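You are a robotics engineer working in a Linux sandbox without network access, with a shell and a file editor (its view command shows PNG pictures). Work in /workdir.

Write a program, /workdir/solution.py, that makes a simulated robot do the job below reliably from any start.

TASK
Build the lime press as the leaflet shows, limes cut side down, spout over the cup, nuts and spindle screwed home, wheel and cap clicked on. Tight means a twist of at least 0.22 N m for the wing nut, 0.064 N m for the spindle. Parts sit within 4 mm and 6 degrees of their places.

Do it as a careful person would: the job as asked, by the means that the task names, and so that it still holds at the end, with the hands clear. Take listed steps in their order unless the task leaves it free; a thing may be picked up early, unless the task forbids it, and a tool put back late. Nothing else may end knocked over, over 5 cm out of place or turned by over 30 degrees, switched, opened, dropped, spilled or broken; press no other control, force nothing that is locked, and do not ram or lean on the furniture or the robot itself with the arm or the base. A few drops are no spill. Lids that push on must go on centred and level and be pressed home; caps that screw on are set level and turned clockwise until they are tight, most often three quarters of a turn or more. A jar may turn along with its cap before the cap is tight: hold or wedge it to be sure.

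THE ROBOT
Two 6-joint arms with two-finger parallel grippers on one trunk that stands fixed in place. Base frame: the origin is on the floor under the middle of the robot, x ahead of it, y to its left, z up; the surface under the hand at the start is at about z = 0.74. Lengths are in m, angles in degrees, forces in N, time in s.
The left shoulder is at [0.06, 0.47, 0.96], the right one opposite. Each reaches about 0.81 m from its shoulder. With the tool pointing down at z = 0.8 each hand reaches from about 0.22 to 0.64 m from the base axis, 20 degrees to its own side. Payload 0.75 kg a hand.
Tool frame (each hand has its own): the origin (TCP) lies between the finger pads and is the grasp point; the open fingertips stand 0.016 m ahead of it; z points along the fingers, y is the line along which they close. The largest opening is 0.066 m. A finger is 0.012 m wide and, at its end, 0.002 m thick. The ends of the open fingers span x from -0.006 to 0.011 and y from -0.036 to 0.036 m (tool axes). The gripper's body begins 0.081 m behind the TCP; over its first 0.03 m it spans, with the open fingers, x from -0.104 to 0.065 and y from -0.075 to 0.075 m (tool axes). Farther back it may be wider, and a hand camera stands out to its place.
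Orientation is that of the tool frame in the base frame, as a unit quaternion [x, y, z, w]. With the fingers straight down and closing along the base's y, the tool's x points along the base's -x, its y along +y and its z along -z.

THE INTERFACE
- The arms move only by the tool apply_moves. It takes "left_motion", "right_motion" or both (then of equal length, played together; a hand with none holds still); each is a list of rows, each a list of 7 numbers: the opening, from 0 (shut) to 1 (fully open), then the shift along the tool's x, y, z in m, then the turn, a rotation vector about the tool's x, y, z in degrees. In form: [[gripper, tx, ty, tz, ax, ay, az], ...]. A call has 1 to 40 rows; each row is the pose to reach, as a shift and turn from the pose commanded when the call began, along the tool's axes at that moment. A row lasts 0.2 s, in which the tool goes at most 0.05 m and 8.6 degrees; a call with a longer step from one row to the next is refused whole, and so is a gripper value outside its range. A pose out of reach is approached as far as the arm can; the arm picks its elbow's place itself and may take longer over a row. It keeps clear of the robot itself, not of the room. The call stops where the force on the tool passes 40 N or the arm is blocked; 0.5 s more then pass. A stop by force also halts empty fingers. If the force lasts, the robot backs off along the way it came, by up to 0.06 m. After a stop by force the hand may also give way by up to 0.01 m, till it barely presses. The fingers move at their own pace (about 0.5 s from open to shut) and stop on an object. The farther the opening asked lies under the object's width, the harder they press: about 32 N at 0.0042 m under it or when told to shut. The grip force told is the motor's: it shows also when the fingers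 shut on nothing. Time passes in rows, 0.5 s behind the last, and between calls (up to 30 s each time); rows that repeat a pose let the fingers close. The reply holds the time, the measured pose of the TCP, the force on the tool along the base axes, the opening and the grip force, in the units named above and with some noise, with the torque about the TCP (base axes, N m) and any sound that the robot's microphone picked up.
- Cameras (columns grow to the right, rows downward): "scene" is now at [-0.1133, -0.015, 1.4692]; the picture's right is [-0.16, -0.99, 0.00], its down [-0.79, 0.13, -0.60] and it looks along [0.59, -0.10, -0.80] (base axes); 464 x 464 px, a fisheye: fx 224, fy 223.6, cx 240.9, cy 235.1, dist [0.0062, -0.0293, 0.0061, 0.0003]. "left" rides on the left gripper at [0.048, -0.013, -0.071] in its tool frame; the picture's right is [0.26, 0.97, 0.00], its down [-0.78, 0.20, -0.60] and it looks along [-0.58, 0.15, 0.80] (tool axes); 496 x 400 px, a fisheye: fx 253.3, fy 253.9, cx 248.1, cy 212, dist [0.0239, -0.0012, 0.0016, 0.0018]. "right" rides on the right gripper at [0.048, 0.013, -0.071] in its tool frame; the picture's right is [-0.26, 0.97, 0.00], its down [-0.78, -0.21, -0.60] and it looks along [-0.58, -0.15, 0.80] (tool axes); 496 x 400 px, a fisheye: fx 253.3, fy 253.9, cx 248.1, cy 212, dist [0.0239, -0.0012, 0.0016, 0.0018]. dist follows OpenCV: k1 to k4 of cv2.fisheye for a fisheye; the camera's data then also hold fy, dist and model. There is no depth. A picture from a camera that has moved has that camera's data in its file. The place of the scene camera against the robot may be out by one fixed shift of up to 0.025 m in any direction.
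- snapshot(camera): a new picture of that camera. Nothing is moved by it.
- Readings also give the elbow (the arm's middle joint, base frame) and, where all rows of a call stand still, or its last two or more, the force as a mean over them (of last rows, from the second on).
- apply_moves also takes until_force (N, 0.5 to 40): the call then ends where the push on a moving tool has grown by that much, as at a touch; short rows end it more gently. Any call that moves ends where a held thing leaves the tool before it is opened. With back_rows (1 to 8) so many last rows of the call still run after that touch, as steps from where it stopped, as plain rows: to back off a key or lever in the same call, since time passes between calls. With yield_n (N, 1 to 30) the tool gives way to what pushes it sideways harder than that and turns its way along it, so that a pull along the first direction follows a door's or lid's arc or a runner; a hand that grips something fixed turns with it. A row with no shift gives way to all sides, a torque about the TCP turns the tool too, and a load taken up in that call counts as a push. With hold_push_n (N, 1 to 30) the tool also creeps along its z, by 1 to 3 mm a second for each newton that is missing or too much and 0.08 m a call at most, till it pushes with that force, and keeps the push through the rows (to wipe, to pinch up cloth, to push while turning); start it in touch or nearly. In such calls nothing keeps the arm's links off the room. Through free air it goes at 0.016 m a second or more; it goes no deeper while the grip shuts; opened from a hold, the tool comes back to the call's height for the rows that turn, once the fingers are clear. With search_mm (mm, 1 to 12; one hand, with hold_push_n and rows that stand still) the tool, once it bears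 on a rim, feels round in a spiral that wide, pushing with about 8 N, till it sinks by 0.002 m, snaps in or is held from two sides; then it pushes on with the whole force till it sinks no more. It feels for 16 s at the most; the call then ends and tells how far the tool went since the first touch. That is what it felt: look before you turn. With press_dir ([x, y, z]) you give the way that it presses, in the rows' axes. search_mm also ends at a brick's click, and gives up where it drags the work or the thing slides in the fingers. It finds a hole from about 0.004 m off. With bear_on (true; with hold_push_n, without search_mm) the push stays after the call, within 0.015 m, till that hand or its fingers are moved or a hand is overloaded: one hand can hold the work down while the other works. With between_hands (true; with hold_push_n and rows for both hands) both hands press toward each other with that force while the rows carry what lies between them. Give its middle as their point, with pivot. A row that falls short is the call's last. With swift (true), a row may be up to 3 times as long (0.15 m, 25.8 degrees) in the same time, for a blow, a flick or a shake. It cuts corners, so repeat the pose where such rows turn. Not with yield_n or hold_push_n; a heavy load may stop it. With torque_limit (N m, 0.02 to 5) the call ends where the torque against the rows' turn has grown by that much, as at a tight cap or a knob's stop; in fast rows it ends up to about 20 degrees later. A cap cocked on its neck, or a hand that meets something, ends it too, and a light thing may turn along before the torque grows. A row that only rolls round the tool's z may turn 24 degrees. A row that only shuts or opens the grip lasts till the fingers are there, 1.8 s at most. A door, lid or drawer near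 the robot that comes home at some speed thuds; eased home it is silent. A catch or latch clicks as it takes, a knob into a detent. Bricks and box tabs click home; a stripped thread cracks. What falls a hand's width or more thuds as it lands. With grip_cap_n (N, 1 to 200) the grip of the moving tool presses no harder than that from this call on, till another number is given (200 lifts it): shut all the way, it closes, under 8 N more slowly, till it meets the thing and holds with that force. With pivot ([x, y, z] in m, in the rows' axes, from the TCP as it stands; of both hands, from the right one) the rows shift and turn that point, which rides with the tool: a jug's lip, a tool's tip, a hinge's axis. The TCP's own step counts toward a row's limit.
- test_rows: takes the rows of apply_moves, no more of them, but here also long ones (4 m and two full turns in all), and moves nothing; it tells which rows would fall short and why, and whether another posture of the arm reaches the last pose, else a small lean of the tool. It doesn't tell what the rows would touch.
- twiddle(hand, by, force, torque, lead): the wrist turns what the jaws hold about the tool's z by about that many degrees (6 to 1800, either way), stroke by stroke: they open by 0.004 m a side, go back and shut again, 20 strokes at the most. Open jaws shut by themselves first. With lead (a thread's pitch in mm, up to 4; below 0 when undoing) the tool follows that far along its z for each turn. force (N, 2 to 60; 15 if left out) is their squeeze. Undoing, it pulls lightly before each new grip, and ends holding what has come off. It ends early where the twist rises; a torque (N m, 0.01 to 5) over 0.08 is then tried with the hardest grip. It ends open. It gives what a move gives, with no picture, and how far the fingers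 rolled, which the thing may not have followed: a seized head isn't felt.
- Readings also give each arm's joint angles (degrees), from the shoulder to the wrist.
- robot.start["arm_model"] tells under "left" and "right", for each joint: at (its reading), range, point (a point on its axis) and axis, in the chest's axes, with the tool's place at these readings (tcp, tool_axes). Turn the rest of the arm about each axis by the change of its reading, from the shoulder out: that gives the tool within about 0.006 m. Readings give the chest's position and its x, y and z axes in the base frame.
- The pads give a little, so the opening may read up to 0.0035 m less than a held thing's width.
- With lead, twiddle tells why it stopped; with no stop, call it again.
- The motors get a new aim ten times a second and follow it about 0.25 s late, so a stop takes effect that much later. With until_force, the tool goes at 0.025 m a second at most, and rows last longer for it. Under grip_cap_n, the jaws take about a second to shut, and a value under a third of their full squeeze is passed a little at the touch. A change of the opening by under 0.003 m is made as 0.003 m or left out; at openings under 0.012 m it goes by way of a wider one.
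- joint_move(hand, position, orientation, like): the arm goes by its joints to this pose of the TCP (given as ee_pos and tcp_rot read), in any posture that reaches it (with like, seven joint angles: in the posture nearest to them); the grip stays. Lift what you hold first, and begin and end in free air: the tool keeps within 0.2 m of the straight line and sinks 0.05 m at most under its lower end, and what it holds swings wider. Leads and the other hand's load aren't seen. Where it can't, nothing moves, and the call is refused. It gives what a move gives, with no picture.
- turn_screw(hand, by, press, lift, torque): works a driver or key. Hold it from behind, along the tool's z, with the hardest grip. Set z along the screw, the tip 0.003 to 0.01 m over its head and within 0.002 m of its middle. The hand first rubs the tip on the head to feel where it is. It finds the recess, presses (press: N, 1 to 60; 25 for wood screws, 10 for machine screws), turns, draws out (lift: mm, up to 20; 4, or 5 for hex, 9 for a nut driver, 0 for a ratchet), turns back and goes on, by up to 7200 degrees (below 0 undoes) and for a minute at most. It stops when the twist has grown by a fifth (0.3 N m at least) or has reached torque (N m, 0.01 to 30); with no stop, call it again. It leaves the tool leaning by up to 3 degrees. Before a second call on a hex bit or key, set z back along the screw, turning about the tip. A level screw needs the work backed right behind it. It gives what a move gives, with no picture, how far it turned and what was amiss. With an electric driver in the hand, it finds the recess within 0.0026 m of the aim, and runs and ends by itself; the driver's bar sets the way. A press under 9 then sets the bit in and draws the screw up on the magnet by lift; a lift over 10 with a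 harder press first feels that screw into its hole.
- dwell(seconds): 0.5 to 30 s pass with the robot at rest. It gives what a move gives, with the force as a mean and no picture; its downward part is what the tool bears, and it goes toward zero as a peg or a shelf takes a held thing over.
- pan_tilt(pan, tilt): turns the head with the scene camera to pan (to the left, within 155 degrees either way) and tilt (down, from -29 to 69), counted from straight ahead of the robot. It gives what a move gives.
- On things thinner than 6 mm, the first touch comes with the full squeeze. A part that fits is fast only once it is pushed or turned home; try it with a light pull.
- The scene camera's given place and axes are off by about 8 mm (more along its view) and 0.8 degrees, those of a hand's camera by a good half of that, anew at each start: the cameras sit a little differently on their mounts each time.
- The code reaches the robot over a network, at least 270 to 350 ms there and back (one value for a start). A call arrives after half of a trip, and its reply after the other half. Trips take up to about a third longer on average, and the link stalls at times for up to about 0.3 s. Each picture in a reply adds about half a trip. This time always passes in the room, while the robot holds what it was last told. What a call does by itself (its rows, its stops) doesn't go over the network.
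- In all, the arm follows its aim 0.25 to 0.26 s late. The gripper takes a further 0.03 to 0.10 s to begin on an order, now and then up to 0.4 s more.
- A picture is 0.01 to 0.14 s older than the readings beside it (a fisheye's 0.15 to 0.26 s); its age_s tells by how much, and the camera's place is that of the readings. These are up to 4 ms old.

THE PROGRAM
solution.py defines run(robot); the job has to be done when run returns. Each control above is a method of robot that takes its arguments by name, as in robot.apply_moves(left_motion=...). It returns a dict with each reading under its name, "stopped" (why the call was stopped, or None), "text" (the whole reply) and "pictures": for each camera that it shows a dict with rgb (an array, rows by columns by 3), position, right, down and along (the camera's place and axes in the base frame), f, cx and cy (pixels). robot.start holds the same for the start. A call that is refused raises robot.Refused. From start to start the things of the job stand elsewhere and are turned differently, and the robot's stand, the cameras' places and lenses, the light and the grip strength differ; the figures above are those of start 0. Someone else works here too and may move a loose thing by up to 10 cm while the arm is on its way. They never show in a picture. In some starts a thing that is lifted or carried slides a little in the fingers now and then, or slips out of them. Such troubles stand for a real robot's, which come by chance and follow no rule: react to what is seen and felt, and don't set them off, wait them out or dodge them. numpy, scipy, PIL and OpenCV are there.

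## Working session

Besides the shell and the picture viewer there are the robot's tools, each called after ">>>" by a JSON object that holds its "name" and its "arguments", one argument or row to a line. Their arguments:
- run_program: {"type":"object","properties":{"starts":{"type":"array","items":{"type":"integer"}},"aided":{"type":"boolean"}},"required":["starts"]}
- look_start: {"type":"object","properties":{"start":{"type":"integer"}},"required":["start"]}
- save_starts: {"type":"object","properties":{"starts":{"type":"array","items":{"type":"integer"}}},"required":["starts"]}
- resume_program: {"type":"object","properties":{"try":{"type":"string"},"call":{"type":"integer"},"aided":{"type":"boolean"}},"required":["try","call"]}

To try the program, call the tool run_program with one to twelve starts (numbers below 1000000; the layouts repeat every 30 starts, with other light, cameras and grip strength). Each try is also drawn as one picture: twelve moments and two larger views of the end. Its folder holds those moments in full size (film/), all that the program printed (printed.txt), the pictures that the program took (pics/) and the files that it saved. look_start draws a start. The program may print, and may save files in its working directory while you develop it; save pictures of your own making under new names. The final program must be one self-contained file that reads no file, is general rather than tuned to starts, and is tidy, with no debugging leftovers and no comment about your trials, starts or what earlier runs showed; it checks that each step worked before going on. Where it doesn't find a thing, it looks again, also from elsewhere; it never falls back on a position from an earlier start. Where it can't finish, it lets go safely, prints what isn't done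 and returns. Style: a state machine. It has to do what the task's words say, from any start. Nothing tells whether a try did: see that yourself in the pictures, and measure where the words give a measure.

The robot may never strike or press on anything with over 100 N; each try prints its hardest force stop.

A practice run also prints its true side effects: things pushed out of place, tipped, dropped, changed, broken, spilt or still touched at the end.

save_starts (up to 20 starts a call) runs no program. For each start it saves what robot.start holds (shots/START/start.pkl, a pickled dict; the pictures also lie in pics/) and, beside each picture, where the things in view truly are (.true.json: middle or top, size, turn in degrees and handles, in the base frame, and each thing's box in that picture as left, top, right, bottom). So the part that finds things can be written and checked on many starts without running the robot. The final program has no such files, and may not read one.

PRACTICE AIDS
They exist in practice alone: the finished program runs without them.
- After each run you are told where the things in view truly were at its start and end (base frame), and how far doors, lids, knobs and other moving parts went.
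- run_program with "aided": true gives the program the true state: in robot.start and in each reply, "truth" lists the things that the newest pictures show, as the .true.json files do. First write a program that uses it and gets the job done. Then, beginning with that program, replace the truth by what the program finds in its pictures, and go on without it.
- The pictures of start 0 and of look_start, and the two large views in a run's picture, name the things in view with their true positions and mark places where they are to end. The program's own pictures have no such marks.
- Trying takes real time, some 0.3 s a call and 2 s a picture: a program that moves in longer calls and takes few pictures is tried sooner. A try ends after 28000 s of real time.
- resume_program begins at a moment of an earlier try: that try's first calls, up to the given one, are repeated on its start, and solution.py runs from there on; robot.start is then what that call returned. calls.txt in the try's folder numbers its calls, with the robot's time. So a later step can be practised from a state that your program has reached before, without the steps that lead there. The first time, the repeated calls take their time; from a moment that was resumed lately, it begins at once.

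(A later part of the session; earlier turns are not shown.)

```bash
cd /workdir; cat src/80_job*
```

```text
# ---------------------------------------------------------------- the job, as a state machine

SURVEY = [(0.30, 0.40, 0.96, 0, 0, 0), (0.45, 0.43, 0.87, 35, 0, -20), (0.54, 0.40, 0.96, 0, 12, 0),
          (0.42, 0.36, 0.90, -95, 0, 0), (0.47, 0.24, 1.0, -15, 8, 0), (0.36, 0.27, 0.99, -30, -15, 20),
          (0.30, 0.12, 1.0, -20, 0, 0), (0.36, 0.04, 1.02, -50, 25, 0)]
EVERYTHING = [name for name in KINDS for _ in range(COUNTS.get(name, 1))]
AROUND = np.array([(1, 0, 0), (0, 1, 0), (-0.6, 0, 0), (0, -1, 0)]) * 0.13
HOPS = np.array([(0, 0), (0, 0), (1, 0), (-1, 0), (0, 1), (0, -1), (2, 0), (-2, 0),
                 (1, 1), (-1, -1), (1, -1), (-1, 1)]) * 0.9 * MM
MOST_TROUBLES, MOST_TRIES, MOST_NUDGES = 30, 5, 4


class Job(Cell):
    """Each state does one step, checks it and returns the next state."""

    def __init__(self, robot):
        super().__init__(robot)
        self.views, self.leads, self.transfer, self.way = [], [], None, None
        self.lost, self.rejected, self.pan_in_doubt, self.sure = None, None, False, SURE
        self.troubles, self.nudges, self.tries, self.mishaps, self.doubts = 0, 0, Counter(), Counter(), []

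    def run(self):
        state = self.survey
        while state:
            state = self.step(state)

    def step(self, state):
        try:
            return state()
        except (Failed, self.robot.Refused, ValueError, IndexError) as trouble:
            print(f"{state.__name__}: {trouble}")
            self.troubles, self.pan_in_doubt = self.troubles + 1, bool(self.transfer and self.transfer.seat)
            if isinstance(trouble, Lost) and not trouble.thing.seat:
                self.forget(trouble.thing)
            if self.transfer:
                self.mishaps[self.transfer.arm, self.transfer.grasp] += 1
            excess = self.troubles - MOST_TROUBLES
            return self.recover if excess < 4 else self.abandon if excess == 4 else self.report

    def recover(self):
        """Gets the hands clear after trouble and puts down what is still held."""
        for arm in self.arms:
            if arm.grip == 0 and not self.held:
                arm.set_opening(arm.opening + 2 * TIGHT_GAP)
            if arm.tool[2, 3] < TABLE + 0.26:
                self.lift(arm, 0.03)
        if not self.held:
            return self.choose
        terrain = self.terrain()
        staging = staging_frames(self.held, self.arms, terrain.maps[0] > 0, self.area)
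        self.transfer = plan_put_down(self.transfer, terrain, staging)
        return self.put_down

    def abandon(self):
        """Lowers what is still held until it bears on something and lets go of it there."""
        if self.held:
            self.bear_down(self.transfer.arm, 0.35, step=8 * MM)
            self.let_go(self.transfer.arm, TIGHT_GAP, 0.05)
        return self.finish

    def forget(self, thing):
        """Notes where to look for a thing that is gone: at its place, around there, and all over the table."""
        self.things.remove(thing)
        self.lost, self.rejected, self.sure = thing, None, SURE
        spot = thing.middle - max(self.terrain().gaps(thing.middle), 0) * Z
        self.leads = [[spot, spot], np.array([*spot[:2], TABLE]) + AROUND, self.all_over()]

    def all_over(self):
        (x0, y0), (_, y1) = self.area
        return [np.array([x, y, TABLE]) for y in np.linspace(y0 + 0.05, y1 - 0.1, 6) for x in (x0 + 0.07, x0 + 0.28)]

    def search(self):
        """Takes new pictures of the next places where missing things may be; each time a fainter fit will do."""
        self.views, self.sure = [], max(self.sure - 0.025, DOUBTFUL + 0.01)
        for spot in self.leads.pop(0):
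            self.views += self.look_at(spot, 0.22, 1, [view.frame[:3, 2] for view in self.views[-1:]])
        return self.locate

    def missing(self):
        names = list(EVERYTHING)
        for thing in self.things:
            names.remove(thing.name)
        return names

    def survey(self):
        """Looks the table over with both hand cameras and calibrates the arms by these pictures."""
        for arm in self.arms:
            arm.jump(arm.solve(parking(arm)))
        self.views = []
        for arm in self.arms:
            for x, y, z, yaw, lean, roll in SURVEY:
                if z > 0.98 > arm.tool[2, 3]:
                    self.go(arm, shifted(arm.tool, 0.08 * Z), 0.02, rest=0)
                axes = pointing_down(yaw * arm.sign * DEG, lean * DEG, roll * arm.sign * DEG)
                self.go(arm, pose((x, y * arm.sign, z), axes), 0.03, rest=3)
                self.views.append(arm.look())
            self.go(arm, parking(arm), 0.03)
        calibrate(self.arms, self.views)
        self.area[0, 0] = table_edge(self.views)
        return self.locate

    def locate(self):
        """Finds what is missing in the latest views and takes a close look at what is doubtful."""
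        area = np.array([[self.area[0, 0] - 0.03, WORK_AREA[0, 1]], WORK_AREA[1]])
        if self.lost and self.views:
            self.find_again(self.lost)
        found = find(self.missing(), self.views, self.things, area) if self.views else []
        first = not self.things
        self.things += found
        if first and found:
            sideways = np.concatenate([thing.points[:, 1] for thing in found])
            self.area = np.array([[self.area[0, 0], sideways.min()], [0.76, sideways.max() + 0.17]])
            self.leads = [self.all_over()]
        for thing in found:
            if thing.score < 0.3 and thing.name not in (*FIXTURES, "base") and self.inspect(thing) < self.sure:
                self.things.remove(thing)
        for thing in self.things:
            if thing.seat and "base" in [thing.name for thing in found]:
                thing.frame = thing.seat.on(self.base)
        return self.choose

    def find_again(self, thing):
        """Looks for a lost thing where it was last and in its seat."""
        self.lost, seat = None, self.next_seat()
        rivals = [((explore if thing.kind.small else judge)(thing, self.views, self.things), thing)]
        if seat and seat.name == thing.name and self.named("base"):
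            seated = Thing(thing.name, seat.on(self.base))
            rivals.append((judge(seated, self.views, self.things), seated))
        score, best = max(rivals, key=lambda rival: rival[0])
        if score > self.sure:
            self.things.append(best)

    def next_seat(self):
        return next((seat for seat in SEATS if not any(thing.seat is seat for thing in self.things)), None)

    def choose(self):
        """Decides on the next step."""
        self.transfer = None
        if self.pan_in_doubt and not any(bar.seat for bar in self.named("crossbar")):
            for pan in self.named("pan"):
                pan.seat = None
        seat, self.pan_in_doubt = self.next_seat(), False
        if seat is None or self.troubles > MOST_TROUBLES or self.tries[seat] >= MOST_TRIES:
            return self.finish
        for thing in self.named(seat.name) if self.named("base") else []:
            if not thing.seat and (state := self.finish_seating(thing, seat)):
                return state
        if self.leads and set(self.missing()) - set(FIXTURES):
            return self.search
        loose = [thing for thing in self.named(seat.name) if not thing.seat]
        if not loose or not self.named("base"):
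            self.tries[seat] += 2
            self.leads = [self.all_over()]
            return self.search
        if self.nudges and seat.name in ("sleeve", "spindle"):
            return self.centre
        if seat is SEATS[0] and (state := self.clear_site()):
            return state
        return self.plan(min(loose, key=lambda thing: length(seat.offset(thing, self.base))), seat)

    def clear_site(self):
        """The next step, if one is left, of those that come before building: the base is brought within reach, and
        parts that are in its way, or that the growing press would cut off from the arms, are moved."""
        base, arms = self.base, self.arms
        loose = [thing for thing in self.things if thing.name not in (*FIXTURES, "base")]
        for thing in loose:
            settle(thing, self.things)
        if self.way is None and not np.isfinite(base_awkwardness(base.frame, arms[0])):
            self.way = plan_drag(base, self.things, arms, self.area)
        for thing in loose:
            later = terrain_in_turn(thing.name, base.frame if self.way is None else self.way[-1], self.things, arms)
            cut_off = self.tries[thing.name] < MOST_TRIES and not can_take(thing, arms, later)
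            in_the_way = self.way is not None and swept(self.way, thing.points).any()
            if in_the_way or cut_off and can_take(thing, arms, self.terrain(thing)):
                self.tries[thing.name] += 1
                return self.plan(thing, next(seat for seat in SEATS if seat.name == thing.name), later)
        return None if self.way is None else self.drag

    def finish_seating(self, thing, seat):
        """The state that goes on with a thing that is already about in its seat, if there is one."""
        offset = seat.offset(thing, self.base)
        if length(offset[:2]) > 5 or thing.frame[2, 2] < 0.96:
            return None
        if thing.name in THREADS and -5 < offset[2] < seat.entry:
            state = self.regrip
        elif abs(offset[2]) < 4 and thing is not self.rejected:
            state = self.check
        elif abs(offset[2]) < 3 and thing.name == "pan":
            state = self.turn_pan
        else:
            return None
        self.tries[seat] += state != self.check
        self.transfer = Transfer(self.arms[0], thing, seat)
        return state

    def plan(self, thing, seat, later=None):
        """Plans a thing's next transfer: toward its seat, or to where it can wait to be taken in a later terrain."""
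        if thing.name == "pan":
            self.sight_spout(thing)
        settle(thing, self.things)
        terrain = self.terrain(thing)
        taken = (terrain.maps[0] > 0) | (self.way is not None and swept_cells(self.way))
        staging = staging_frames(thing, self.arms, taken, self.area)
        if later:
            staging = staging[within_reach(thing.name, staging, self.arms, later)]
        self.transfer = plan_transfer(thing, seat, self.base, self.arms, terrain, staging, self.mishaps, not later)
        return self.pick

    def drag(self):
        """Slides the base by its two rods to where the left arm reaches all of it from above."""
        way, self.way, base = self.way, None, self.base
        _, holds = rod_holds(way, self.arms, self.terrain(base))
        if holds is None:
            raise Failed("the rods can't be reached")
        tools = []
        for arm, hold in zip(self.arms, holds):
            arm.grip = 0.5
            self.travel(arm, shifted(base.frame @ hold, 0.05 * Z), alone=arm is self.arms[0])
            self.track_press([arm.look()], freedom(8, 3, 0.7, 2))
            tools.append(base.frame @ hold)
        for arm, tool in zip(self.arms, tools):
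            self.ease(arm, tool, (8, 0), 1.5 * MM)
            arm.shut()
        stopped = any(abs(arm.opening - 7.6 * MM) > 3 * MM for arm in self.arms)
        steps = slide(way[0], way[-1], 30) @ inverse(way[0])
        steps = np.array([steps[0]] * 4 + [*steps] + [steps[-1]] * 3)
        steps[1:-1, 2, 3] += np.minimum(0.005 * np.minimum(np.arange(1, 36), np.arange(35, 0, -1) * 2), 0.018)
        stopped = stopped or move_both(self.arms, [steps @ tool for tool in tools])
        if not stopped:
            base.frame = way[-1]
        for arm in self.arms:
            arm.set_opening(0.03)
        for arm in self.arms:
            self.lift(arm, 0.05, rest=2)
        self.track_press([self.arms[0].look()], freedom(8, 3, 0.7, 3))
        self.park(self.arms[1])
        return self.choose

    def pick(self):
        self.grip()
        self.lift(self.transfer.arm, 0.025, 0.008)
        return self.insert if self.transfer.seat else self.put_down

    def approach(self, shift=np.zeros(3)):
        """Looks at the thing from two places and sets the open fingers about it; gives the hand's pose."""
        arm, thing, grasp = self.transfer.arm, self.transfer.thing, self.transfer.grasp
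        hold, planned = self.transfer.start_turn @ grasp.tool, thing.frame
        tool = shifted(planned @ hold, shift)
        up = (Z - tool[2, 1] * tool[:3, 1]) / (1 - tool[2, 1] ** 2)
        over = (thing.points[:, 2].max() - carry(tool, FINGER_END * MM * Z)[2] + 0.01) * up
        terrain, q = self.terrain(thing), arm.solve(tool)[None]
        gap = max(np.linspace(TIGHT_GAP, FINGER_GAP, 4), key=lambda gap: min(
            gap, (terrain.room(arm, q, hand_points(opening_for(grasp, gap)))[0] + 2) * MM))
        spin, aloft, fits = (0.3, 0.08, 1) if thing.name == "pan" else (8, 0, 2)
        spreads = [freedom(8, 2, 0.5, spin), freedom(8, 4, 8, spin)][:fits]
        arm.grip, arm.snapped = 1.0, False
        self.travel(arm, self.beside(arm, shifted(tool, over), 0.015, aloft))
        views = [arm.look()]
        if refit(thing, views, self.things, *spreads, resting=True) < SEEN:
            thing.frame = planned
        arm.grip = opening_for(grasp, gap) / FULL_OPENING
        self.go(arm, shifted(tool, over + (thing.frame - planned)[:3, 3] * [1, 1, 0]), rest=3, level_first=True)
        views.append(arm.look())
        spreads = [freedom(3, 2.5, 0.5, spin), freedom(4, 4, 6, spin)][:fits]
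        if refit(thing, views, self.things, *spreads, resting=True) < SEEN:
            thing.frame = planned
            raise Lost(thing)
        tool = shifted(levelled(thing) @ hold, -1.2 * MM * Z) if rocks(thing) else shifted(thing.frame @ hold, shift)
        self.ease(arm, tool, [over[2] / MM - 4], max(gap - 2.5 * MM - length(shift), 1 * MM), 0.004, up)
        self.ease(arm, tool, [4], 1.3 * MM, 0.004, up)
        self.touch(arm, tool)
        if length((arm.tool - tool)[:3, 3]) > (6.5 + 2 * self.mishaps[arm, grasp]) * MM:
            raise Failed(f"the fingers don't get round the {thing.name}")
        return tool

    def grip(self):
        arm, thing, grasp = self.transfer.arm, self.transfer.thing, self.transfer.grasp
        self.approach()
        before = arm.tool
        arm.shut(SQUEEZES.get(thing.name, FULL_SQUEEZE))
        if not grasp.holds(arm, 7 * MM if thing.name == "lime" else 4 * MM):
            raise Lost(thing, "isn't gripped")
        self.in_hand = inverse(before) @ thing.frame @ self.transfer.start_turn
        self.in_hand[1, 3] -= carry(self.in_hand, carry(grasp.tool, (PAD_MIDDLE * MM, 0, 0.01)))[1]
        self.held, self.gripped, self.rejected, thing.seat = thing, self.in_hand, None, None

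    def let_go(self, arm, gap, rise):
        """Opens the fingers a little and draws the hand straight up."""
        thing, self.held = self.held, None
        thing.frame = arm.tool @ self.in_hand
        arm.set_opening(min(max(arm.opening, self.transfer.grasp.width) + 2 * gap, FULL_OPENING))
        self.go(arm, shifted(arm.tool, rise * Z), 0.01, rest=3)

    def put_down(self):
        """Sets the held thing on a free place of the table."""
        arm, thing = self.transfer.arm, self.held
        spin = rotation_vector((self.transfer.grasp.tool @ self.in_hand)[:3, :3])[2]
        goal = self.transfer.goal @ pose(axes=turn(Z, spin))
        self.travel(arm, shifted(goal @ inverse(self.in_hand), 0.025 * Z))
        self.look_past_held(arm)
        tool = goal @ inverse(self.in_hand)
        self.ease(arm, tool, [6], 3 * MM, 0.005)
        self.touch(arm, shifted(tool, -1.5 * MM * Z))
        self.let_go(arm, TIGHT_GAP, 0.04)
        thing.frame = goal
        if refit(thing, [arm.look()], self.things, freedom(5, 2, 2, 12), resting=True) < SEEN:
            raise Lost(thing)
        return self.choose

    def aim_at_seat(self, views, spread):
        """The frame that the held thing is to get, by fresh fits of the press and of the part it goes into."""
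        seat = self.transfer.seat
        self.track_press(views, spread)
        goal = seat.on(self.base) @ self.transfer.end_turn
        for guide in self.named(seat.guide):
            home, top = guide.seat.on(self.base), guide.kind.corners[:, 2].max() * Z
            start = guide.frame = pose(carry(guide.frame, top), swung(guide.frame[:3, :3], home[:3, 2])) @ pose(-top)
            if refit(guide, views, self.besides(self.held), freedom(1.5, 0.7, 0.3, 0.3)) < SURE:
                guide.frame = start
            goal[:2, 3] += (carry(guide.frame, top) - carry(home, top))[:2]
        return goal

    def insert(self):
        """Brings the held thing over its seat, lines it up by sight and lowers it in."""
        arm, thing, seat = self.transfer.arm, self.held, self.transfer.seat

        def tool(height, shift=np.zeros(3)):
            return goal @ pose(height * MM * Z) @ inverse(self.in_hand) @ pose(shift)

        self.tries[seat] += 1
        goal = seat.on(self.base) @ self.transfer.end_turn
        self.travel(arm, self.beside(arm, tool(seat.entry + 10), 0.018))
        views = [self.look_past_held(arm)]
        goal = self.aim_at_seat(views, freedom(8, 4, 0.7, 2))
        probe = max(seat.release, seat.entry - 5)
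        for count, hop in enumerate(HOPS):
            shift = np.array([*hop, 0])
            self.go(arm, tool(seat.entry + 9), 0.008, rest=3, level_first=count == 0)
            views = [views[0], self.look_past_held(arm)]
            goal = self.aim_at_seat(views, freedom(1.5, 1.5, 0.4, 0.5))
            self.ease(arm, tool(seat.entry, shift), (5.5, 2.5), seat.play * 0.55 * MM)
            home = tool(seat.release - 1, shift)
            self.touch(arm, tool(probe - 1, shift))
            if self.height_over(goal, arm) < (seat.entry + probe) / 2 * MM or arm.snapped:
                break
        else:
            raise Failed(f"the {thing.name} doesn't go in")
        if thing.name in THREADS:
            self.bear_down(arm, probe * MM)
            askew = self.in_hand @ GRASPS[thing.name][0].tool
            in_line = length(askew[:3, 3]) < 3.5 * MM and angle_between(askew[:3, 2], Z) < 6 * DEG
            return self.screw if in_line else self.regrip
        if probe > seat.release:
            self.work_down(arm, home)
        if thing.name in PUSH_FITS:
            return self.click
        self.let_go(arm, RELEASE_GAP if thing.name == "lime" else TIGHT_GAP, (seat.entry - seat.release + 25) * MM)
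        return self.check

    def height_over(self, goal, arm):
        """How high the held thing is over a frame, counting what it has given way in the fingers on the way down."""
        thing, was, score = self.held, self.in_hand, self.held.score
        self.look_past_held(arm)
        if thing.score < min(0.55 * score, SEEN):
            raise Failed(f"the {thing.name} has shifted in the fingers")
        feet = thing.kind.corners[thing.kind.corners[:, 2] < 1.5 * MM]
        before, after = inverse(goal) @ arm.tool @ np.array([was, self.in_hand])
        return before[2, 3] + max((carry(after, feet) - carry(before, feet))[:, 2].max() - 1 * MM, 0)

    def turn_pan(self):
        """Takes the seated pan by its spout and swings that over the cup."""
        arm, pan, seat = self.transfer.arm, self.transfer.thing, self.transfer.seat
        costs, _ = grasp_costs(arm, "spout", slide(pan.frame, seat.on(self.base), 3), self.terrain(pan))
        self.transfer.grasp = GRASPS["spout"][costs.max(0).argmin()]
        self.grip()
        tools = slide(pan.frame, pose(pan.frame[:3, 3], self.base.frame[:3, :3]), 15) @ inverse(self.in_hand)
        self.move(arm, arm.solve(tools), rest=2, free=False)
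        self.let_go(arm, TIGHT_GAP, 0.05)
        return self.check

    def centre(self):
        """Looks whether the ring or the plate, which lie loose, has crept off the press's axis."""
        arm, self.nudges = self.arms[0], self.nudges - 1
        views = self.look_at(carry(self.base.frame, 0.12 * Z), 0.16)
        self.track_press(views, freedom(3, 2, 0.5, 1))
        for name, hold in NUDGES.items():
            thing = self.named(name)[0]
            before = thing.frame
            if refit(thing, views, self.things, freedom(4, 1, 0.5, 0.3), resting=True) < SURE:
                thing.frame = before
            way = (thing.seat.on(self.base) - thing.frame)[:3, 3] * [1, 1, 0]
            goal, terrain = shifted(thing.frame, way), self.terrain(thing)
            costs, turns = grasp_costs(arm, hold, goal[None], terrain, FINGER_GAP, along=unit(way))
            best = costs[0].argmin()
            if length(way) > 1.6 * MM and np.isfinite(costs[0, best]):
                self.transfer = Transfer(arm, thing, thing.seat, GRASPS[hold][best], symmetries(hold)[turns[0, best]])
                return self.nudge
        self.nudges = 0
        return self.choose

    def nudge(self):
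        """Pushes a loose part onto the axis by closing the fingers, without a squeeze, where it should be."""
        arm, thing, seat, grasp = self.transfer.arm, self.transfer.thing, self.transfer.seat, self.transfer.grasp
        tool = self.approach((seat.on(self.base) - thing.frame)[:3, 3] * [1, 1, 0])
        self.ease(arm, tool, [0], 0.7 * MM)
        for gap in (0.5 * MM, FINGER_GAP):
            arm.set_opening(opening_for(grasp, gap))
        self.lift(arm, 0.025)
        thing.frame[:2, 3] = seat.on(self.base)[:2, 3]
        return self.choose

    def click(self):
        """Pushes the held wheel or cap onto the spindle's pin until it snaps on."""
        arm, thing, seat = self.transfer.arm, self.held, self.transfer.seat
        self.bear_down(arm, 5 * MM, PUSH_FITS[thing.name], 3 * MM)
        arm.relax()
        if not arm.snapped:
            thing.frame = seat.on(self.base) @ pose(2 * MM * Z)
            score = refit(thing, [arm.look()], self.things, freedom(2, 4, 3, 1))
            if score < SURE or seat.offset(thing, self.base)[2] > 5:
                raise Failed(f"the {thing.name} doesn't go on")
            self.in_hand = inverse(arm.tool) @ thing.frame
        self.let_go(arm, TIGHT_GAP, 0.035)
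        return self.check if arm.snapped else self.press

    def press(self):
        """Presses with the fingertips on a wheel or cap that the grip was too weak to push home."""
        arm, thing = self.transfer.arm, self.transfer.thing
        refit(thing, [arm.look()], self.things, freedom(2, 4, 2, 1))
        top = np.array([*thing.middle[:2], thing.points[:, 2].max()])
        tool = pose(top, swung(arm.tool[:3, :3], -Z)) @ pose(np.array([-PAD_MIDDLE, 0, -FINGER_END]) * MM)
        arm.set_opening(13 * MM if thing.name == "wheel" else 0)
        self.ease(arm, tool, (14, 3), 0.7 * MM)
        self.bear_down(arm, 0.012, 34, 3 * MM)
        arm.relax()
        self.go(arm, shifted(arm.tool, 0.025 * Z))
        return self.check

    def regrip(self):
        """Takes hold, along its axis, of a part that stands in its thread."""
        arm, thing, seat = self.transfer.arm, self.transfer.thing, self.transfer.seat
        if self.held:
            self.let_go(arm, FINGER_GAP, 0.045)
        grasp, turns = GRASPS[thing.name][0], symmetries(thing.name)
        thing.frame[:3, :3] = swung(thing.frame[:3, :3], Z)
        rolls = arm.solve(thing.frame @ turns @ grasp.tool)[:, 5]
        self.transfer = Transfer(arm, thing, seat, grasp, turns[np.abs(rolls + 80 * DEG).argmin()])
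        self.grip()
        return self.screw

    def screw(self):
        """Turns a nut or the spindle down its thread, stroke by stroke, until the twist tells that it is tight."""
        arm, thing, grasp = self.transfer.arm, self.transfer.thing, self.transfer.grasp
        thread, self.held, twists = THREADS[thing.name], None, 0
        for count in range(thread.strokes):
            resisted = self.stroke(max(thread.sweep / 2 - arm.wanted[5], 0), 14 * DEG, thread.tight)
            if not grasp.holds(arm, 4 * MM):
                raise Lost(thing, "isn't gripped")
            if count == 0:
                thing.frame = arm.tool @ self.in_hand
            arm.grip = thread.opening / FULL_OPENING
            arm.roll(-np.pi * (arm.wanted[5] > 60 * DEG) if resisted else -thread.sweep, 23 * DEG)
            if resisted or count % 3 == 0:
                self.follow_thread(arm, thing, grasp)
            if resisted and self.stroke(70 * DEG, 2 * DEG, 1.5 * thread.tight):
                twists += 1
                if grasp.holds(arm, 1.4 * MM * twists):
                    arm.set_opening(thread.opening)
                    self.lift(arm, 0.03, rest=3)
                    return self.check
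        raise Failed(f"the {thing.name} doesn't get tight")

    def stroke(self, angle, step, torque):
        """Shuts the fingers and turns a threaded part; tells whether the twist has grown by a torque."""
        arm, thing = self.transfer.arm, self.transfer.thing
        lead, start, arm.grip = THREADS[thing.name].pitch / (2 * np.pi), arm.motor[5], 0
        stopped = arm.roll(angle, step, lead * angle, torque_limit=torque)
        turned = arm.motor[5] - start
        thing.frame = thing.frame @ pose(-lead * turned * Z, turn(Z, -turned))
        return bool(stopped)

    def follow_thread(self, arm, thing, grasp):
        """Looks how far a threaded part has got and sets the open fingers about it anew."""
        self.regain_aim(arm)
        views = [arm.look()]
        self.track_press(views, freedom(2, 1.5, 0.4, 0.5))
        thing.frame[:2, 3] = self.transfer.seat.on(self.base)[:2, 3]
        if refit(thing, views, self.things, freedom(1, 2, 0.5, 12), freedom(1, 6, 0.5, 20), resting=True) < SEEN:
            raise Lost(thing, "isn't on its thread")
        tools = thing.frame @ symmetries(thing.name) @ grasp.tool
        tool = tools[(tools[:, :3, 0] @ arm.tool[:3, 0]).argmax()]
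        for _ in range(3):
            self.go(arm, pose(tool[:3, 3], swung(tool[:3, :3], -Z)), 0.002, rest=1)
            if length((arm.tool - tool)[:3, 3]) < 1.6 * MM:
                break
        arm.relax()

    def check(self):
        """Looks whether the thing sits in its seat."""
        arm, thing, seat = self.transfer.arm, self.transfer.thing, self.transfer.seat
        if thing.name == "pan":
            views = self.sight_spout(thing)
        elif self.transfer.grasp is None:
            views = self.look_at(thing.middle, 0.16)
        else:
            arm.set_opening(FULL_OPENING)
            views = [arm.look()]
            self.travel(arm, self.beside(arm, arm.tool, 0.005))
            views.append(arm.look())
        self.track_press(views, freedom(3, 2, 0.5, 1))
        goal = seat.on(self.base) @ self.transfer.end_turn
        if thing.name in THREADS:
            goal[:3, :3] = swung(thing.frame[:3, :3], goal[:3, 2])
        spin, lift = 13 if thing.name == "nut" else 1, 1.2 if thing.name == "lime" else 6
        spreads = freedom(2, 1.2, 0.7, spin), freedom(5, lift, 6, 3)
        start = thing.frame = thing.frame if thing.name == "pan" else goal
        if refit(thing, views, self.things, *spreads, resting=True) < SEEN:
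            thing.frame = start
            if refit(thing, self.look_at(thing.middle, 0.16), self.things, *spreads, resting=True) < SEEN:
                raise Lost(thing)
        off = inverse(goal) @ thing.frame
        miss = length(off[:3, 3] * ([0.8, 0.8, 0] if thing.name == "lime" else 1)) / (3 * MM)
        miss = max(miss, length(rotation_vector(off[:3, :3]) * [1, 1, thing.name != "nut"]) / (4 * DEG))
        if thing.name in PUSH_FITS:
            miss = 0 if arm.snapped else max(miss, 1)
        if miss < 1 or miss < 2 and self.tries[seat] > 2:
            thing.seat, self.pan_in_doubt = seat, thing.name in ("sieve", "plate")
            self.nudges = MOST_NUDGES if thing.name in ("plate", "nut") else self.nudges
            self.doubts += [f"the {thing.name} may not be quite home"] * bool(miss >= 1)
        else:
            self.rejected = thing
        return self.choose

    def finish(self):
        for arm in self.arms:
            self.park(arm)
        return self.report

    def report(self):
        undone = [seat.name for seat in SEATS if not any(thing.seat is seat for thing in self.things)]
        print(*([f"not done: {', '.join(undone)}"] if undone else ["the press is built"]), *self.doubts, sep="; ")


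def run(robot):
    Job(robot).run()
```

```bash
cd /workdir; cat src/70_cell*; cat src/55_grasps*
```

```text
# ---------------------------------------------------------------- the work cell: moving and looking

SIGHT = unit(np.array([-0.3, 0, 0.95]))
SEEN = 0.2


def levelled(thing):
    """A thing's frame, turned about its middle into the nearest way to rest unless it is far from any."""
    ups = (np.array(thing.kind.rests)[:, 2] @ symmetries(thing.name)[:, :3, :3]).reshape(-1, 3) @ thing.frame[:3, :3].T
    up = ups[ups[:, 2].argmax()]
    if angle_between(up, Z) > 26 * DEG:
        return thing.frame
    return pose(thing.middle, swing(up, Z) @ thing.frame[:3, :3]) @ pose(-thing.kind.middle)


def settle(thing, others):
    """Levels a thing that seems a little tilted, and raises it if it seems sunk into what it lies on."""
    thing.frame = levelled(thing)
    thing.frame = shifted(thing.frame, np.clip(support_under(thing, others) - thing.points[:, 2].min(), 0, 0.008) * Z)


def rocks(thing):
    """Whether a thing is a nut on its side, which may have rolled onto either wing."""
    return thing.name == "nut" and abs(thing.frame[2, 2]) < 0.5


def refit(thing, views, others, *spreads, resting=False):
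    """Fits a thing anew to close views and gives the score. Of several spreads, a wider one has to fit clearly
    better; the first may take a thing to rest level. A round thing keeps its turn about its axis."""
    near = [other for other in others if other is not thing
            and length(other.middle - thing.middle) < 0.08 + thing.kind.radius + other.kind.radius]
    if thing.name == "lime":
        spreads = [spread * [1, 1, 1, 0.02, 0.02, 0.02] for spread in spreads]
    trials = [(thing.frame, spread, 0.025 * index) for index, spread in enumerate(spreads)]
    if resting:
        rolls = (0, -19, 19) if rocks(thing) else (0, 25, 50) if thing.name == "nut" else (0,)
        trials[:1] = [(levelled(thing) @ pose(axes=turn(Z, roll * DEG)), spreads[0], 0) for roll in rolls]
    fits = [fit_pose(thing.kind, start, views, spread, near) for start, spread, _ in trials]
    frame, score = fits[np.argmax([fit[1] - trial[2] for fit, trial in zip(fits, trials)])]
    if len(symmetries(thing.name)) > 2:
        frame[:3, :3] = swung(thing.frame[:3, :3], frame[:3, 2])
    thing.frame = frame
    return score


class Cell:
    """The arms and what is known of the things on the table."""

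    def __init__(self, robot):
        self.robot = robot
        self.arms = [Arm(robot, "left"), Arm(robot, "right")]
        self.things, self.area = [], WORK_AREA.copy()
        self.held, self.in_hand, self.gripped = None, None, None

    def named(self, name):
        return [thing for thing in self.things if thing.name == name]

    @property
    def base(self):
        return self.named("base")[0]

    def besides(self, *things):
        return [thing for thing in self.things if thing not in things]

    def terrain(self, *without):
        return Terrain(self.besides(self.held, *without), self.arms)

    def move(self, arm, path, **options):
        """Follows postures through free air; a stop or an emptied hand is trouble."""
        width = arm.opening
        stopped = arm.follow(path, **options)
        if self.held and arm.grip == 0:
            self.held.frame = arm.tool @ self.in_hand
            if arm.opening < max(width - 6 * MM, 0.8 * MM):
                dropped, self.held = self.held, None
                dropped.kind.reckon_with_falls()
                raise Lost(dropped, "has slipped out of the fingers")
        if stopped:
            raise Failed(f"the {arm.side} arm was stopped: {stopped}")

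    def go(self, arm, tool, step=0.015, rest=2, level_first=False):
        self.move(arm, arm.line(arm.tool, tool, step, level_first), rest=rest)
        miss = (arm.tool - tool)[:3, 3]
        if arm.force[2] > 1.6 * BEARING and miss[2] > 2 * MM or rest and length(miss) > 13 * MM:
            raise Failed(f"the {arm.side} hand has met something")

    def ease(self, arm, tool, heights, within, step=0.002, up=Z):
        """Comes down through heights (mm) over a pose in small steps, each of which corrects the one before."""
        for height in heights:
            goal = shifted(tool, height * MM * up)
            self.go(arm, goal, step, rest=1)
        for _ in range(4):
            if length((arm.tool - goal)[:2, 3]) < within or arm.force[2] > BEARING:
                break
            self.go(arm, goal, step, rest=1)

    def touch(self, arm, tool, step=0.002, rest=2):
        """Moves toward a pose that something may be in the way of."""
        self.move(arm, arm.line(arm.intended, tool, step), rest=rest, free=False)

    def work_down(self, arm, tool):
        """Lowers the held thing to a pose; where it catches on the way, it is circled there under a light push."""
        self.touch(arm, tool, 0.005)
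        for radius in (2 * MM, 3.5 * MM):
            height, share = (arm.tool - tool)[2, 3], np.linspace(0, 1, 25)
            if height > 7 * MM:
                circling = turn(Z, 6 * np.pi * share) @ (radius * X) + np.outer(height + (1 - 6 * share) * MM, Z)
                self.move(arm, arm.solve(shifted(tool, circling)), free=False)
                self.touch(arm, tool, 0.005)

    def bear_down(self, arm, most, force=BEARING, step=2.5 * MM):
        """Lowers the hand in steps until it presses with a force, has sunk so far, or something has snapped on."""
        top = arm.tool
        for depth in np.arange(step, most + force / STIFFNESS, step):
            if arm.force[2] > force or arm.snapped or (top - arm.tool)[2, 3] > most:
                break
            self.touch(arm, shifted(top, -depth * Z), step / 2, rest=1)

    def lift(self, arm, least, step=0.01, rest=0):
        """Draws the hand up until it and its load are above whatever lies under them."""
        gap = self.terrain().gaps(carry(arm.tool, self.load(arm)), 1).min()
        low, rise = arm.tool[2, 3], np.clip(0.008 - gap, least, 0.11)
        heights = np.linspace(low, low + rise, int(rise / step) + 2)[1:]
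        self.move(arm, [raised(arm, arm.q, height) for height in heights], rest=rest)

    def load(self, arm):
        """Points of the hand and of what it holds, in the tool frame."""
        points = hand_points(arm.opening)
        if self.held and arm.grip == 0:
            surface = self.held.kind.points
            points = np.concatenate([points, carry(self.in_hand, surface[::len(surface) // 300 + 1])])
        return points

    @staticmethod
    def regain_aim(arm):
        """Makes the aim of an arm that was stopped known again, a little higher up."""
        if arm.adrift:
            arm.jump(raised(arm, arm.q, arm.tool[2, 3] + 0.008))

    def travel(self, arm, tool, alone=True):
        """Takes an arm to a tool pose over everything in the way, the other arm being parked first."""
        if alone:
            self.park(self.arms[arm is self.arms[0]])
        self.regain_aim(arm)
        self.move(arm, route(arm, arm.q, arm.solve(tool), self.terrain(), self.load(arm)), rest=3)

    def park(self, arm):
        if length(arm.tool[:3, 3] - parking(arm)[:3, 3]) > 0.03:
            self.travel(arm, parking(arm), alone=False)

    def beside(self, arm, tool, rise, aloft=0):
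        """A pose above a tool pose and to one side, for a second angle of view, with a free way across; where the
        arm can, it is higher by so much again."""
        sides = np.array([(0, 0.03, 0), (0, -0.03, 0), (0.025, 0, 0), (-0.025, 0, 0), (0, 0, 0)]) @ tool[:3, :3].T
        terrain, points, options = self.terrain(), np.concatenate([self.load(arm), hand_points(0)]), []
        for side, extra in itertools.product(sides * [1, 1, 0], (0, 0.02, 0.045, 0.08)):
            tools = shifted(tool, np.outer((1, 0.5, 0), side) + (rise + extra) * Z)
            q, cost = posture_cost(arm, tools, 0)
            if np.isfinite(cost).all():
                cramped = 40 / (terrain.room(arm, q, points).min() + 1.001)
                options.append((cost[0] + cramped + 100 * abs(extra - aloft) + 130 * (0.03 - length(side)), tools[0]))
        return min(options, key=lambda option: option[0], default=(0, tool))[1]

    def look_at(self, point, distance, count=2, avoid=()):
        """Pictures of a point, from directions that differ from each other and from those to avoid."""
        axes = pointing_down(np.arange(0, 360, 20)[:, None] * DEG, np.array([-20, -5, 10, 25, 40]) * DEG)
        axes, terrain, options = axes.reshape(-1, 3, 3), self.terrain(), []
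        hand = hand_points(FULL_OPENING) + 8 * MM * Z
        for arm, farther in itertools.product(self.arms, (0, 0.05, 0.1)):
            tools = pose(point - axes @ (SIGHT * (distance + farther) + arm.mount[:3, 3]), axes)
            q, cost = posture_cost(arm, tools, 0)
            able = np.flatnonzero(np.isfinite(cost))
            for index in able[terrain.room(arm, q[able], hand) == MARGINS[-1]]:
                line = point + np.linspace(0.015, distance + farther, 60)[:, None] * -(axes[index] @ SIGHT)
                options.append((cost[index] + 30 * farther + 4 * (terrain.gaps(line).min() < 0), arm, tools[index]))
        views, rays = [], list(avoid)
        while options and len(views) < count:
            _, arm, tool = min(options, key=lambda option: option[0] + sum(
                8 * max(1 - angle_between(option[2][:3, :3] @ SIGHT, ray) / (40 * DEG), 0) for ray in rays))
            options = [option for option in options if option[1] is arm]
            arm.grip = 1.0
            self.travel(arm, tool)
            views.append(arm.look())
            rays.append(tool[:3, :3] @ SIGHT)
        return views

    def inspect(self, thing):
        """Finds from near by how a thing lies that is about at its known place, and gives the fit's score."""
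        views = self.look_at(thing.middle, 0.13 + thing.kind.radius)
        if views:
            thing.score = judge(thing, views, self.things)
        if views and thing.score < SURE and thing.kind.small:
            thing.score = explore(thing, views, self.things)
        return thing.score

    def sight_spout(self, pan):
        """Finds from some way off how the pan lies and where its spout points."""
        views = self.look_at(carry(pan.frame, np.array([0.085, 0, 0.026])), 0.2)
        if refit(pan, views, self.things, freedom(4, 1.5, 0.5, 3), freedom(8, 6, 5, 3), resting=True) > SEEN:
            aim_spout(pan, views)
        if refit(pan, views, self.things, freedom(1.5, 1, 0.5, 3)) < SEEN:
            raise Lost(pan)
        return views

    def track_press(self, views, spread):
        """Fits the base anew and takes what is built on it along; a held part may hide too much of it for that."""
        base, built = self.base, [thing for thing in self.things if thing.seat]
        before = base.frame
        spreads = [spread] if built else [spread, freedom(20, 3, 0.7, 8)]
        if refit(base, views, self.besides(self.held), *spreads) < SEEN:
            base.frame = before
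            if not self.held and not built:
                raise Lost(base)
        for thing in built:
            thing.frame = base.frame @ inverse(before) @ thing.frame

    def look_past_held(self, arm):
        """A picture, by which it is fitted how the held thing lies in the hand."""
        thing, view = self.held, arm.look()
        thing.frame = view.tool @ self.gripped
        axes, lever = view.tool[:3, :3], thing.middle - carry(view.tool, np.array([PAD_MIDDLE, 0, 10]) * MM)
        about_pads = np.block([[axes, np.cross(axes.T, lever).T], [0 * axes, axes]]) * np.repeat([MM, DEG], 3)
        spreads = about_pads * (2.5, 1.2, 1.5, 2, 3, 2.5), about_pads * (7, 2, 7, 6, 20, 8)
        thing.score = refit(thing, [view], [], *spreads)
        if thing.score > SEEN:
            self.in_hand = inverse(view.tool) @ thing.frame
            slide = self.in_hand @ inverse(self.gripped)
            if length(slide[:3, 3]) > 3.5 * MM or length(rotation_vector(slide[:3, :3])) > 5 * DEG:
                self.gripped = self.in_hand
        thing.frame = view.tool @ self.in_hand
        view.load = [Thing(thing.name, thing.frame)]
        return view


def parking(arm):
    return pose((0.3, 0.4 * arm.sign, 1.03), pointing_down())


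def move_both(arms, paths):
    """Takes both arms along tool poses together."""
    rows = {}
    for arm, tools in zip(arms, paths):
        aims = arm.aims_for(arm.solve(np.array([*tools, tools[-1], tools[-1]])))
        rows[f"{arm.side}_motion"] = arm.rows(arm.tool_at(arm.aim), arm.tool_at(np.array(aims)))
        arm.aim = aims[-1]
    reply = arms[0].robot.apply_moves(**rows)
    for arm in arms:
        arm.take_reading(reply)
        if reply["stopped"]:
            arm.lose_aim()
    return reply["stopped"]


# ---------------------------------------------------------------- grasps and seats

PAD_MIDDLE, FINGER_END = 3.2, 16
SLIGHT = (0, -10, 10, -20, 20, -30, 30, -40, 40, 50)
SIDEWAYS = tuple(sign * lean for lean in (46, 55, 70, 90, 110, 125, 134, 140) for sign in (-1, 1))
ALL_ROUND = (0, -15, 15, -30, 30, -40, 40, *SIDEWAYS)


@dataclass(eq=False)
class Grasp:
    """The tool's pose in a part's frame, the width between the pads, the cost of using the grasp at all and the
    cost of seating the part with it."""
    tool: np.ndarray
    width: float
    cost: float
    seating: float

    def holds(self, arm, within):
        """Whether an arm's shut fingers stand about as far apart as they should."""
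        return abs(arm.opening + 1.5 * MM - self.width) < within and arm.opening > 0.5 * MM


def pinches(at, width, depth, leans, seating=30, yaws=(0,), cost=0.0, roll=0, pad=PAD_MIDDLE):
    """Grasps about a point of a part (mm), the fingertips a depth beyond it; the part can be seated with those
    that lean no more than the given angle."""
    return [Grasp(pose(axes=turn(Z, yaw * DEG))
                  @ pose(np.array(at) * MM, turn(Y, roll * DEG) @ turn(Z, np.sign(roll) * np.pi / 2)
                         @ pointing_down(0, lean * DEG))
                  @ pose(np.array([-pad, 0, depth - FINGER_END]) * MM),
                  width * MM, cost, (lean / 25) ** 2 if abs(lean) <= seating else np.inf)
            for lean in leans for yaw in yaws]


def wall_pinches(radius, height, width, depth, yaws):
    return [grasp for side in (1, -1) for grasp in pinches(
        (0, side * radius, height), width, depth, SLIGHT, yaws=[yaw - side * 90 for yaw in yaws])]


def end_pinches(height, depth, leans, over_axis=0.0):
    """Grasps of a lying part by its two end faces."""
    flip = pose((PAD_MIDDLE * MM, 0, 0), turn(Z, np.pi)) @ pose((-PAD_MIDDLE * MM, 0, 0))
    grasps = pinches((over_axis, 0, height / 2), height, depth, leans, -1, cost=1 + over_axis / 2, roll=90)
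    return grasps + [Grasp(grasp.tool @ flip, grasp.width, grasp.cost, np.inf) for grasp in grasps]


def skew_pinches(at, width, depth, skew):
    """Grasps of a lying part that are turned to either side of square."""
    frames = [pose(np.array(at) * [1, side, 1] * MM, turn(X, side * skew * DEG)) for side in (1, -1)]
    square = pinches((0, 0, 0), width, depth, [lean for lean in ALL_ROUND if 30 < abs(abs(lean) - 90) < 55])
    return [Grasp(frame @ grasp.tool, width * MM, 3, np.inf) for frame in frames for grasp in square]


GRASPS = {
    "cup": pinches((0, 0, 32), 50.5, 6, ALL_ROUND),
    "strainer": pinches((0, 0, 18), 55, 5.5, SLIGHT),
    "pan": wall_pinches(74.5, 22, 2.7, 8, range(40, 321, 20)),
    "ring": wall_pinches(57.5, 41, 3.5, 10, [0]),
    "sieve": pinches((0, 0, 16), 11, 8, SLIGHT),
    "lime": pinches((0, 0, 7), 44, 3, (0, -12, 12, -25, 25, -38, 38, 50)),
    "plate": pinches((0, 0, 27), 23, 9, SLIGHT),
    "sleeve": (pinches((0, 0, 39), 17.8, 8, SLIGHT, 10) + pinches((0, 0, 36), 17.8, 4, ALL_ROUND[5:], -1)
               + pinches((0, 0, 14), 17.8, 4, SIDEWAYS, -1) + end_pinches(50, 6, (0, -20, 20, -40, 40, -50, 50))),
    "crossbar": pinches((0, 0, 9), 30, 6, SLIGHT, 10, [90]),
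    "washer": pinches((0, 0, 1.5), 21.2, 1.5, SLIGHT[:7], 10),
    "nut": (pinches((0, 0, 6.5), 16.9, 4.5, SLIGHT[:7], 0, [90], pad=1) + pinches((0, 0, 16), 39, 7.3, ALL_ROUND, -1)
            + pinches((0, 0, 16), 39, 4.5, ALL_ROUND[5:], -1, cost=4)
            + skew_pinches((0, 0.85, 12.5), 38, 7.3, 20) + skew_pinches((0, 3.7, 11.45), 33.6, 7.3, 45)
            + end_pinches(11.3, 5, (0, -20, 20)) + end_pinches(11.3, 3, (-35, 35, -45, 45, -50, 50), 5.5)),
    "spindle": (pinches((0, 0, 55), 28, 4, [0], pad=1) + pinches((0, 0, 53.5), 28, 10, ALL_ROUND[3:], 50)
                + [grasp for height, width, depth, cost in ((76, 9.2, 9, 1), (76, 9.2, 5, 3.5), (30, 13.8, 8, 1),
                                                            (30, 13.8, 5, 2.5), (12, 13.8, 4, 3))
                   for grasp in pinches((0, 0, height), width, depth, SIDEWAYS, -1, cost=cost)]),
    "wheel": pinches((0, 0, 8), 55.8, 5, SLIGHT, 10),
    "cap": pinches((0, 0, 9), 18, 5, ALL_ROUND, 10) + pinches((0, 0, 17.5), 18, 7, (-50, 50, 58), 0, (0, 5, 10), 2),
}


def is_free(grasp, kind):
    """Whether nothing of a part but the place that is gripped comes against the fingers."""
    x, y, z = carry(inverse(grasp.tool), kind.points).T / MM
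    back = FINGER_END - z
    beside = (back > 0) & (x > -1.3 - 0.38 * back) & (x < 9 + 0.27 * back) & (np.abs(y) < grasp.width / MM / 2 + 25)
    return (np.abs(y) - 0.1 * back)[beside].max() < grasp.width / MM / 2 + 1.2


GRASPS = {name: [grasp for grasp in grasps if is_free(grasp, KINDS[name])] for name, grasps in GRASPS.items()}
GRASPS["spout"] = pinches((92, 0, 19), 27.4, 5, SLIGHT, yaws=(0, 180))
GRASPS["rim"] = wall_pinches(57.5, 46, 3.5, 4, [0])
NUDGES = {"ring": "rim", "plate": "plate"}
SQUEEZES = {"lime": 20}


def symmetries(name):
    """The turns of a part's frame that leave the part as it is."""
    count = {"base": 1, "pan": 1, "spout": 1, "crossbar": 2, "nut": 2}.get(name, 24)
    return pose(axes=turn(Z, np.arange(count) * 2 * np.pi / count))


@dataclass(eq=False)
class Seat:
    """Where a part belongs (mm, in the base's frame), how far above that it begins to go in, its play there, how
    far above its place it is let go, and the part that it goes into, if that isn't the base."""
    name: str
    place: tuple
    entry: float
    play: float
    release: float = 0
    guide: str = None

    def on(self, base):
        return base.frame @ pose(np.array(self.place) * MM)

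    def offset(self, thing, base):
        """Where a thing is, in mm from its place."""
        return (inverse(self.on(base)) @ thing.frame)[:3, 3] / MM


@dataclass
class Thread:
    """The pitch of a threaded part, the twist that it is tightened to, the turn of a stroke, the most strokes that it
    can take, and how wide the fingers open to go back."""
    pitch: float
    tight: float
    sweep: float
    strokes: int
    opening: float


THREADS = {"nut": Thread(1.25 * MM, 0.22, 180 * DEG, 22, 50 * MM),
           "spindle": Thread(4 * MM, 0.11, 280 * DEG, 12, 42 * MM)}
PUSH_FITS = {"wheel": 30, "cap": 19}
POSTS = (-POST_SPAN, POST_SPAN)
SEATS = [Seat("cup", (CUP_AHEAD, 0, 15), 4, 1.5), Seat("strainer", (CUP_AHEAD, 0, 44), 11, 2, guide="cup"),
         Seat("pan", (0, 0, 66), 6, 1.2), Seat("ring", (0, 0, 76), 7, 1.6, guide="pan"),
         Seat("sieve", (0, 0, 76), 50, 1.8, guide="ring"),
         *[Seat("lime", turn(Z, yaw * DEG) @ (30, 0, 80), 8, 2, 2, "ring") for yaw in (0, 120, 240)],
         Seat("plate", (0, 0, 105.6), 20.4, 1.8, guide="ring"),
         *[Seat("sleeve", (0, y, 112), 83, 0.8) for y in POSTS], Seat("crossbar", (0, 0, 162), 33, 0.9),
         *[Seat("washer", (0, y, 178), 17, 0.8, 2) for y in POSTS],
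         *[Seat("nut", (0, y, 181), 14, 0.8, 10) for y in POSTS],
         Seat("spindle", (0, 0, 148.3), 33.7, 1.2, 28, "crossbar"),
         Seat("wheel", (0, 0, 209.8), 26.5, 0.8, guide="crossbar"), Seat("cap", (0, 0, 227.3), 9.3, 0.8, guide="wheel")]
```

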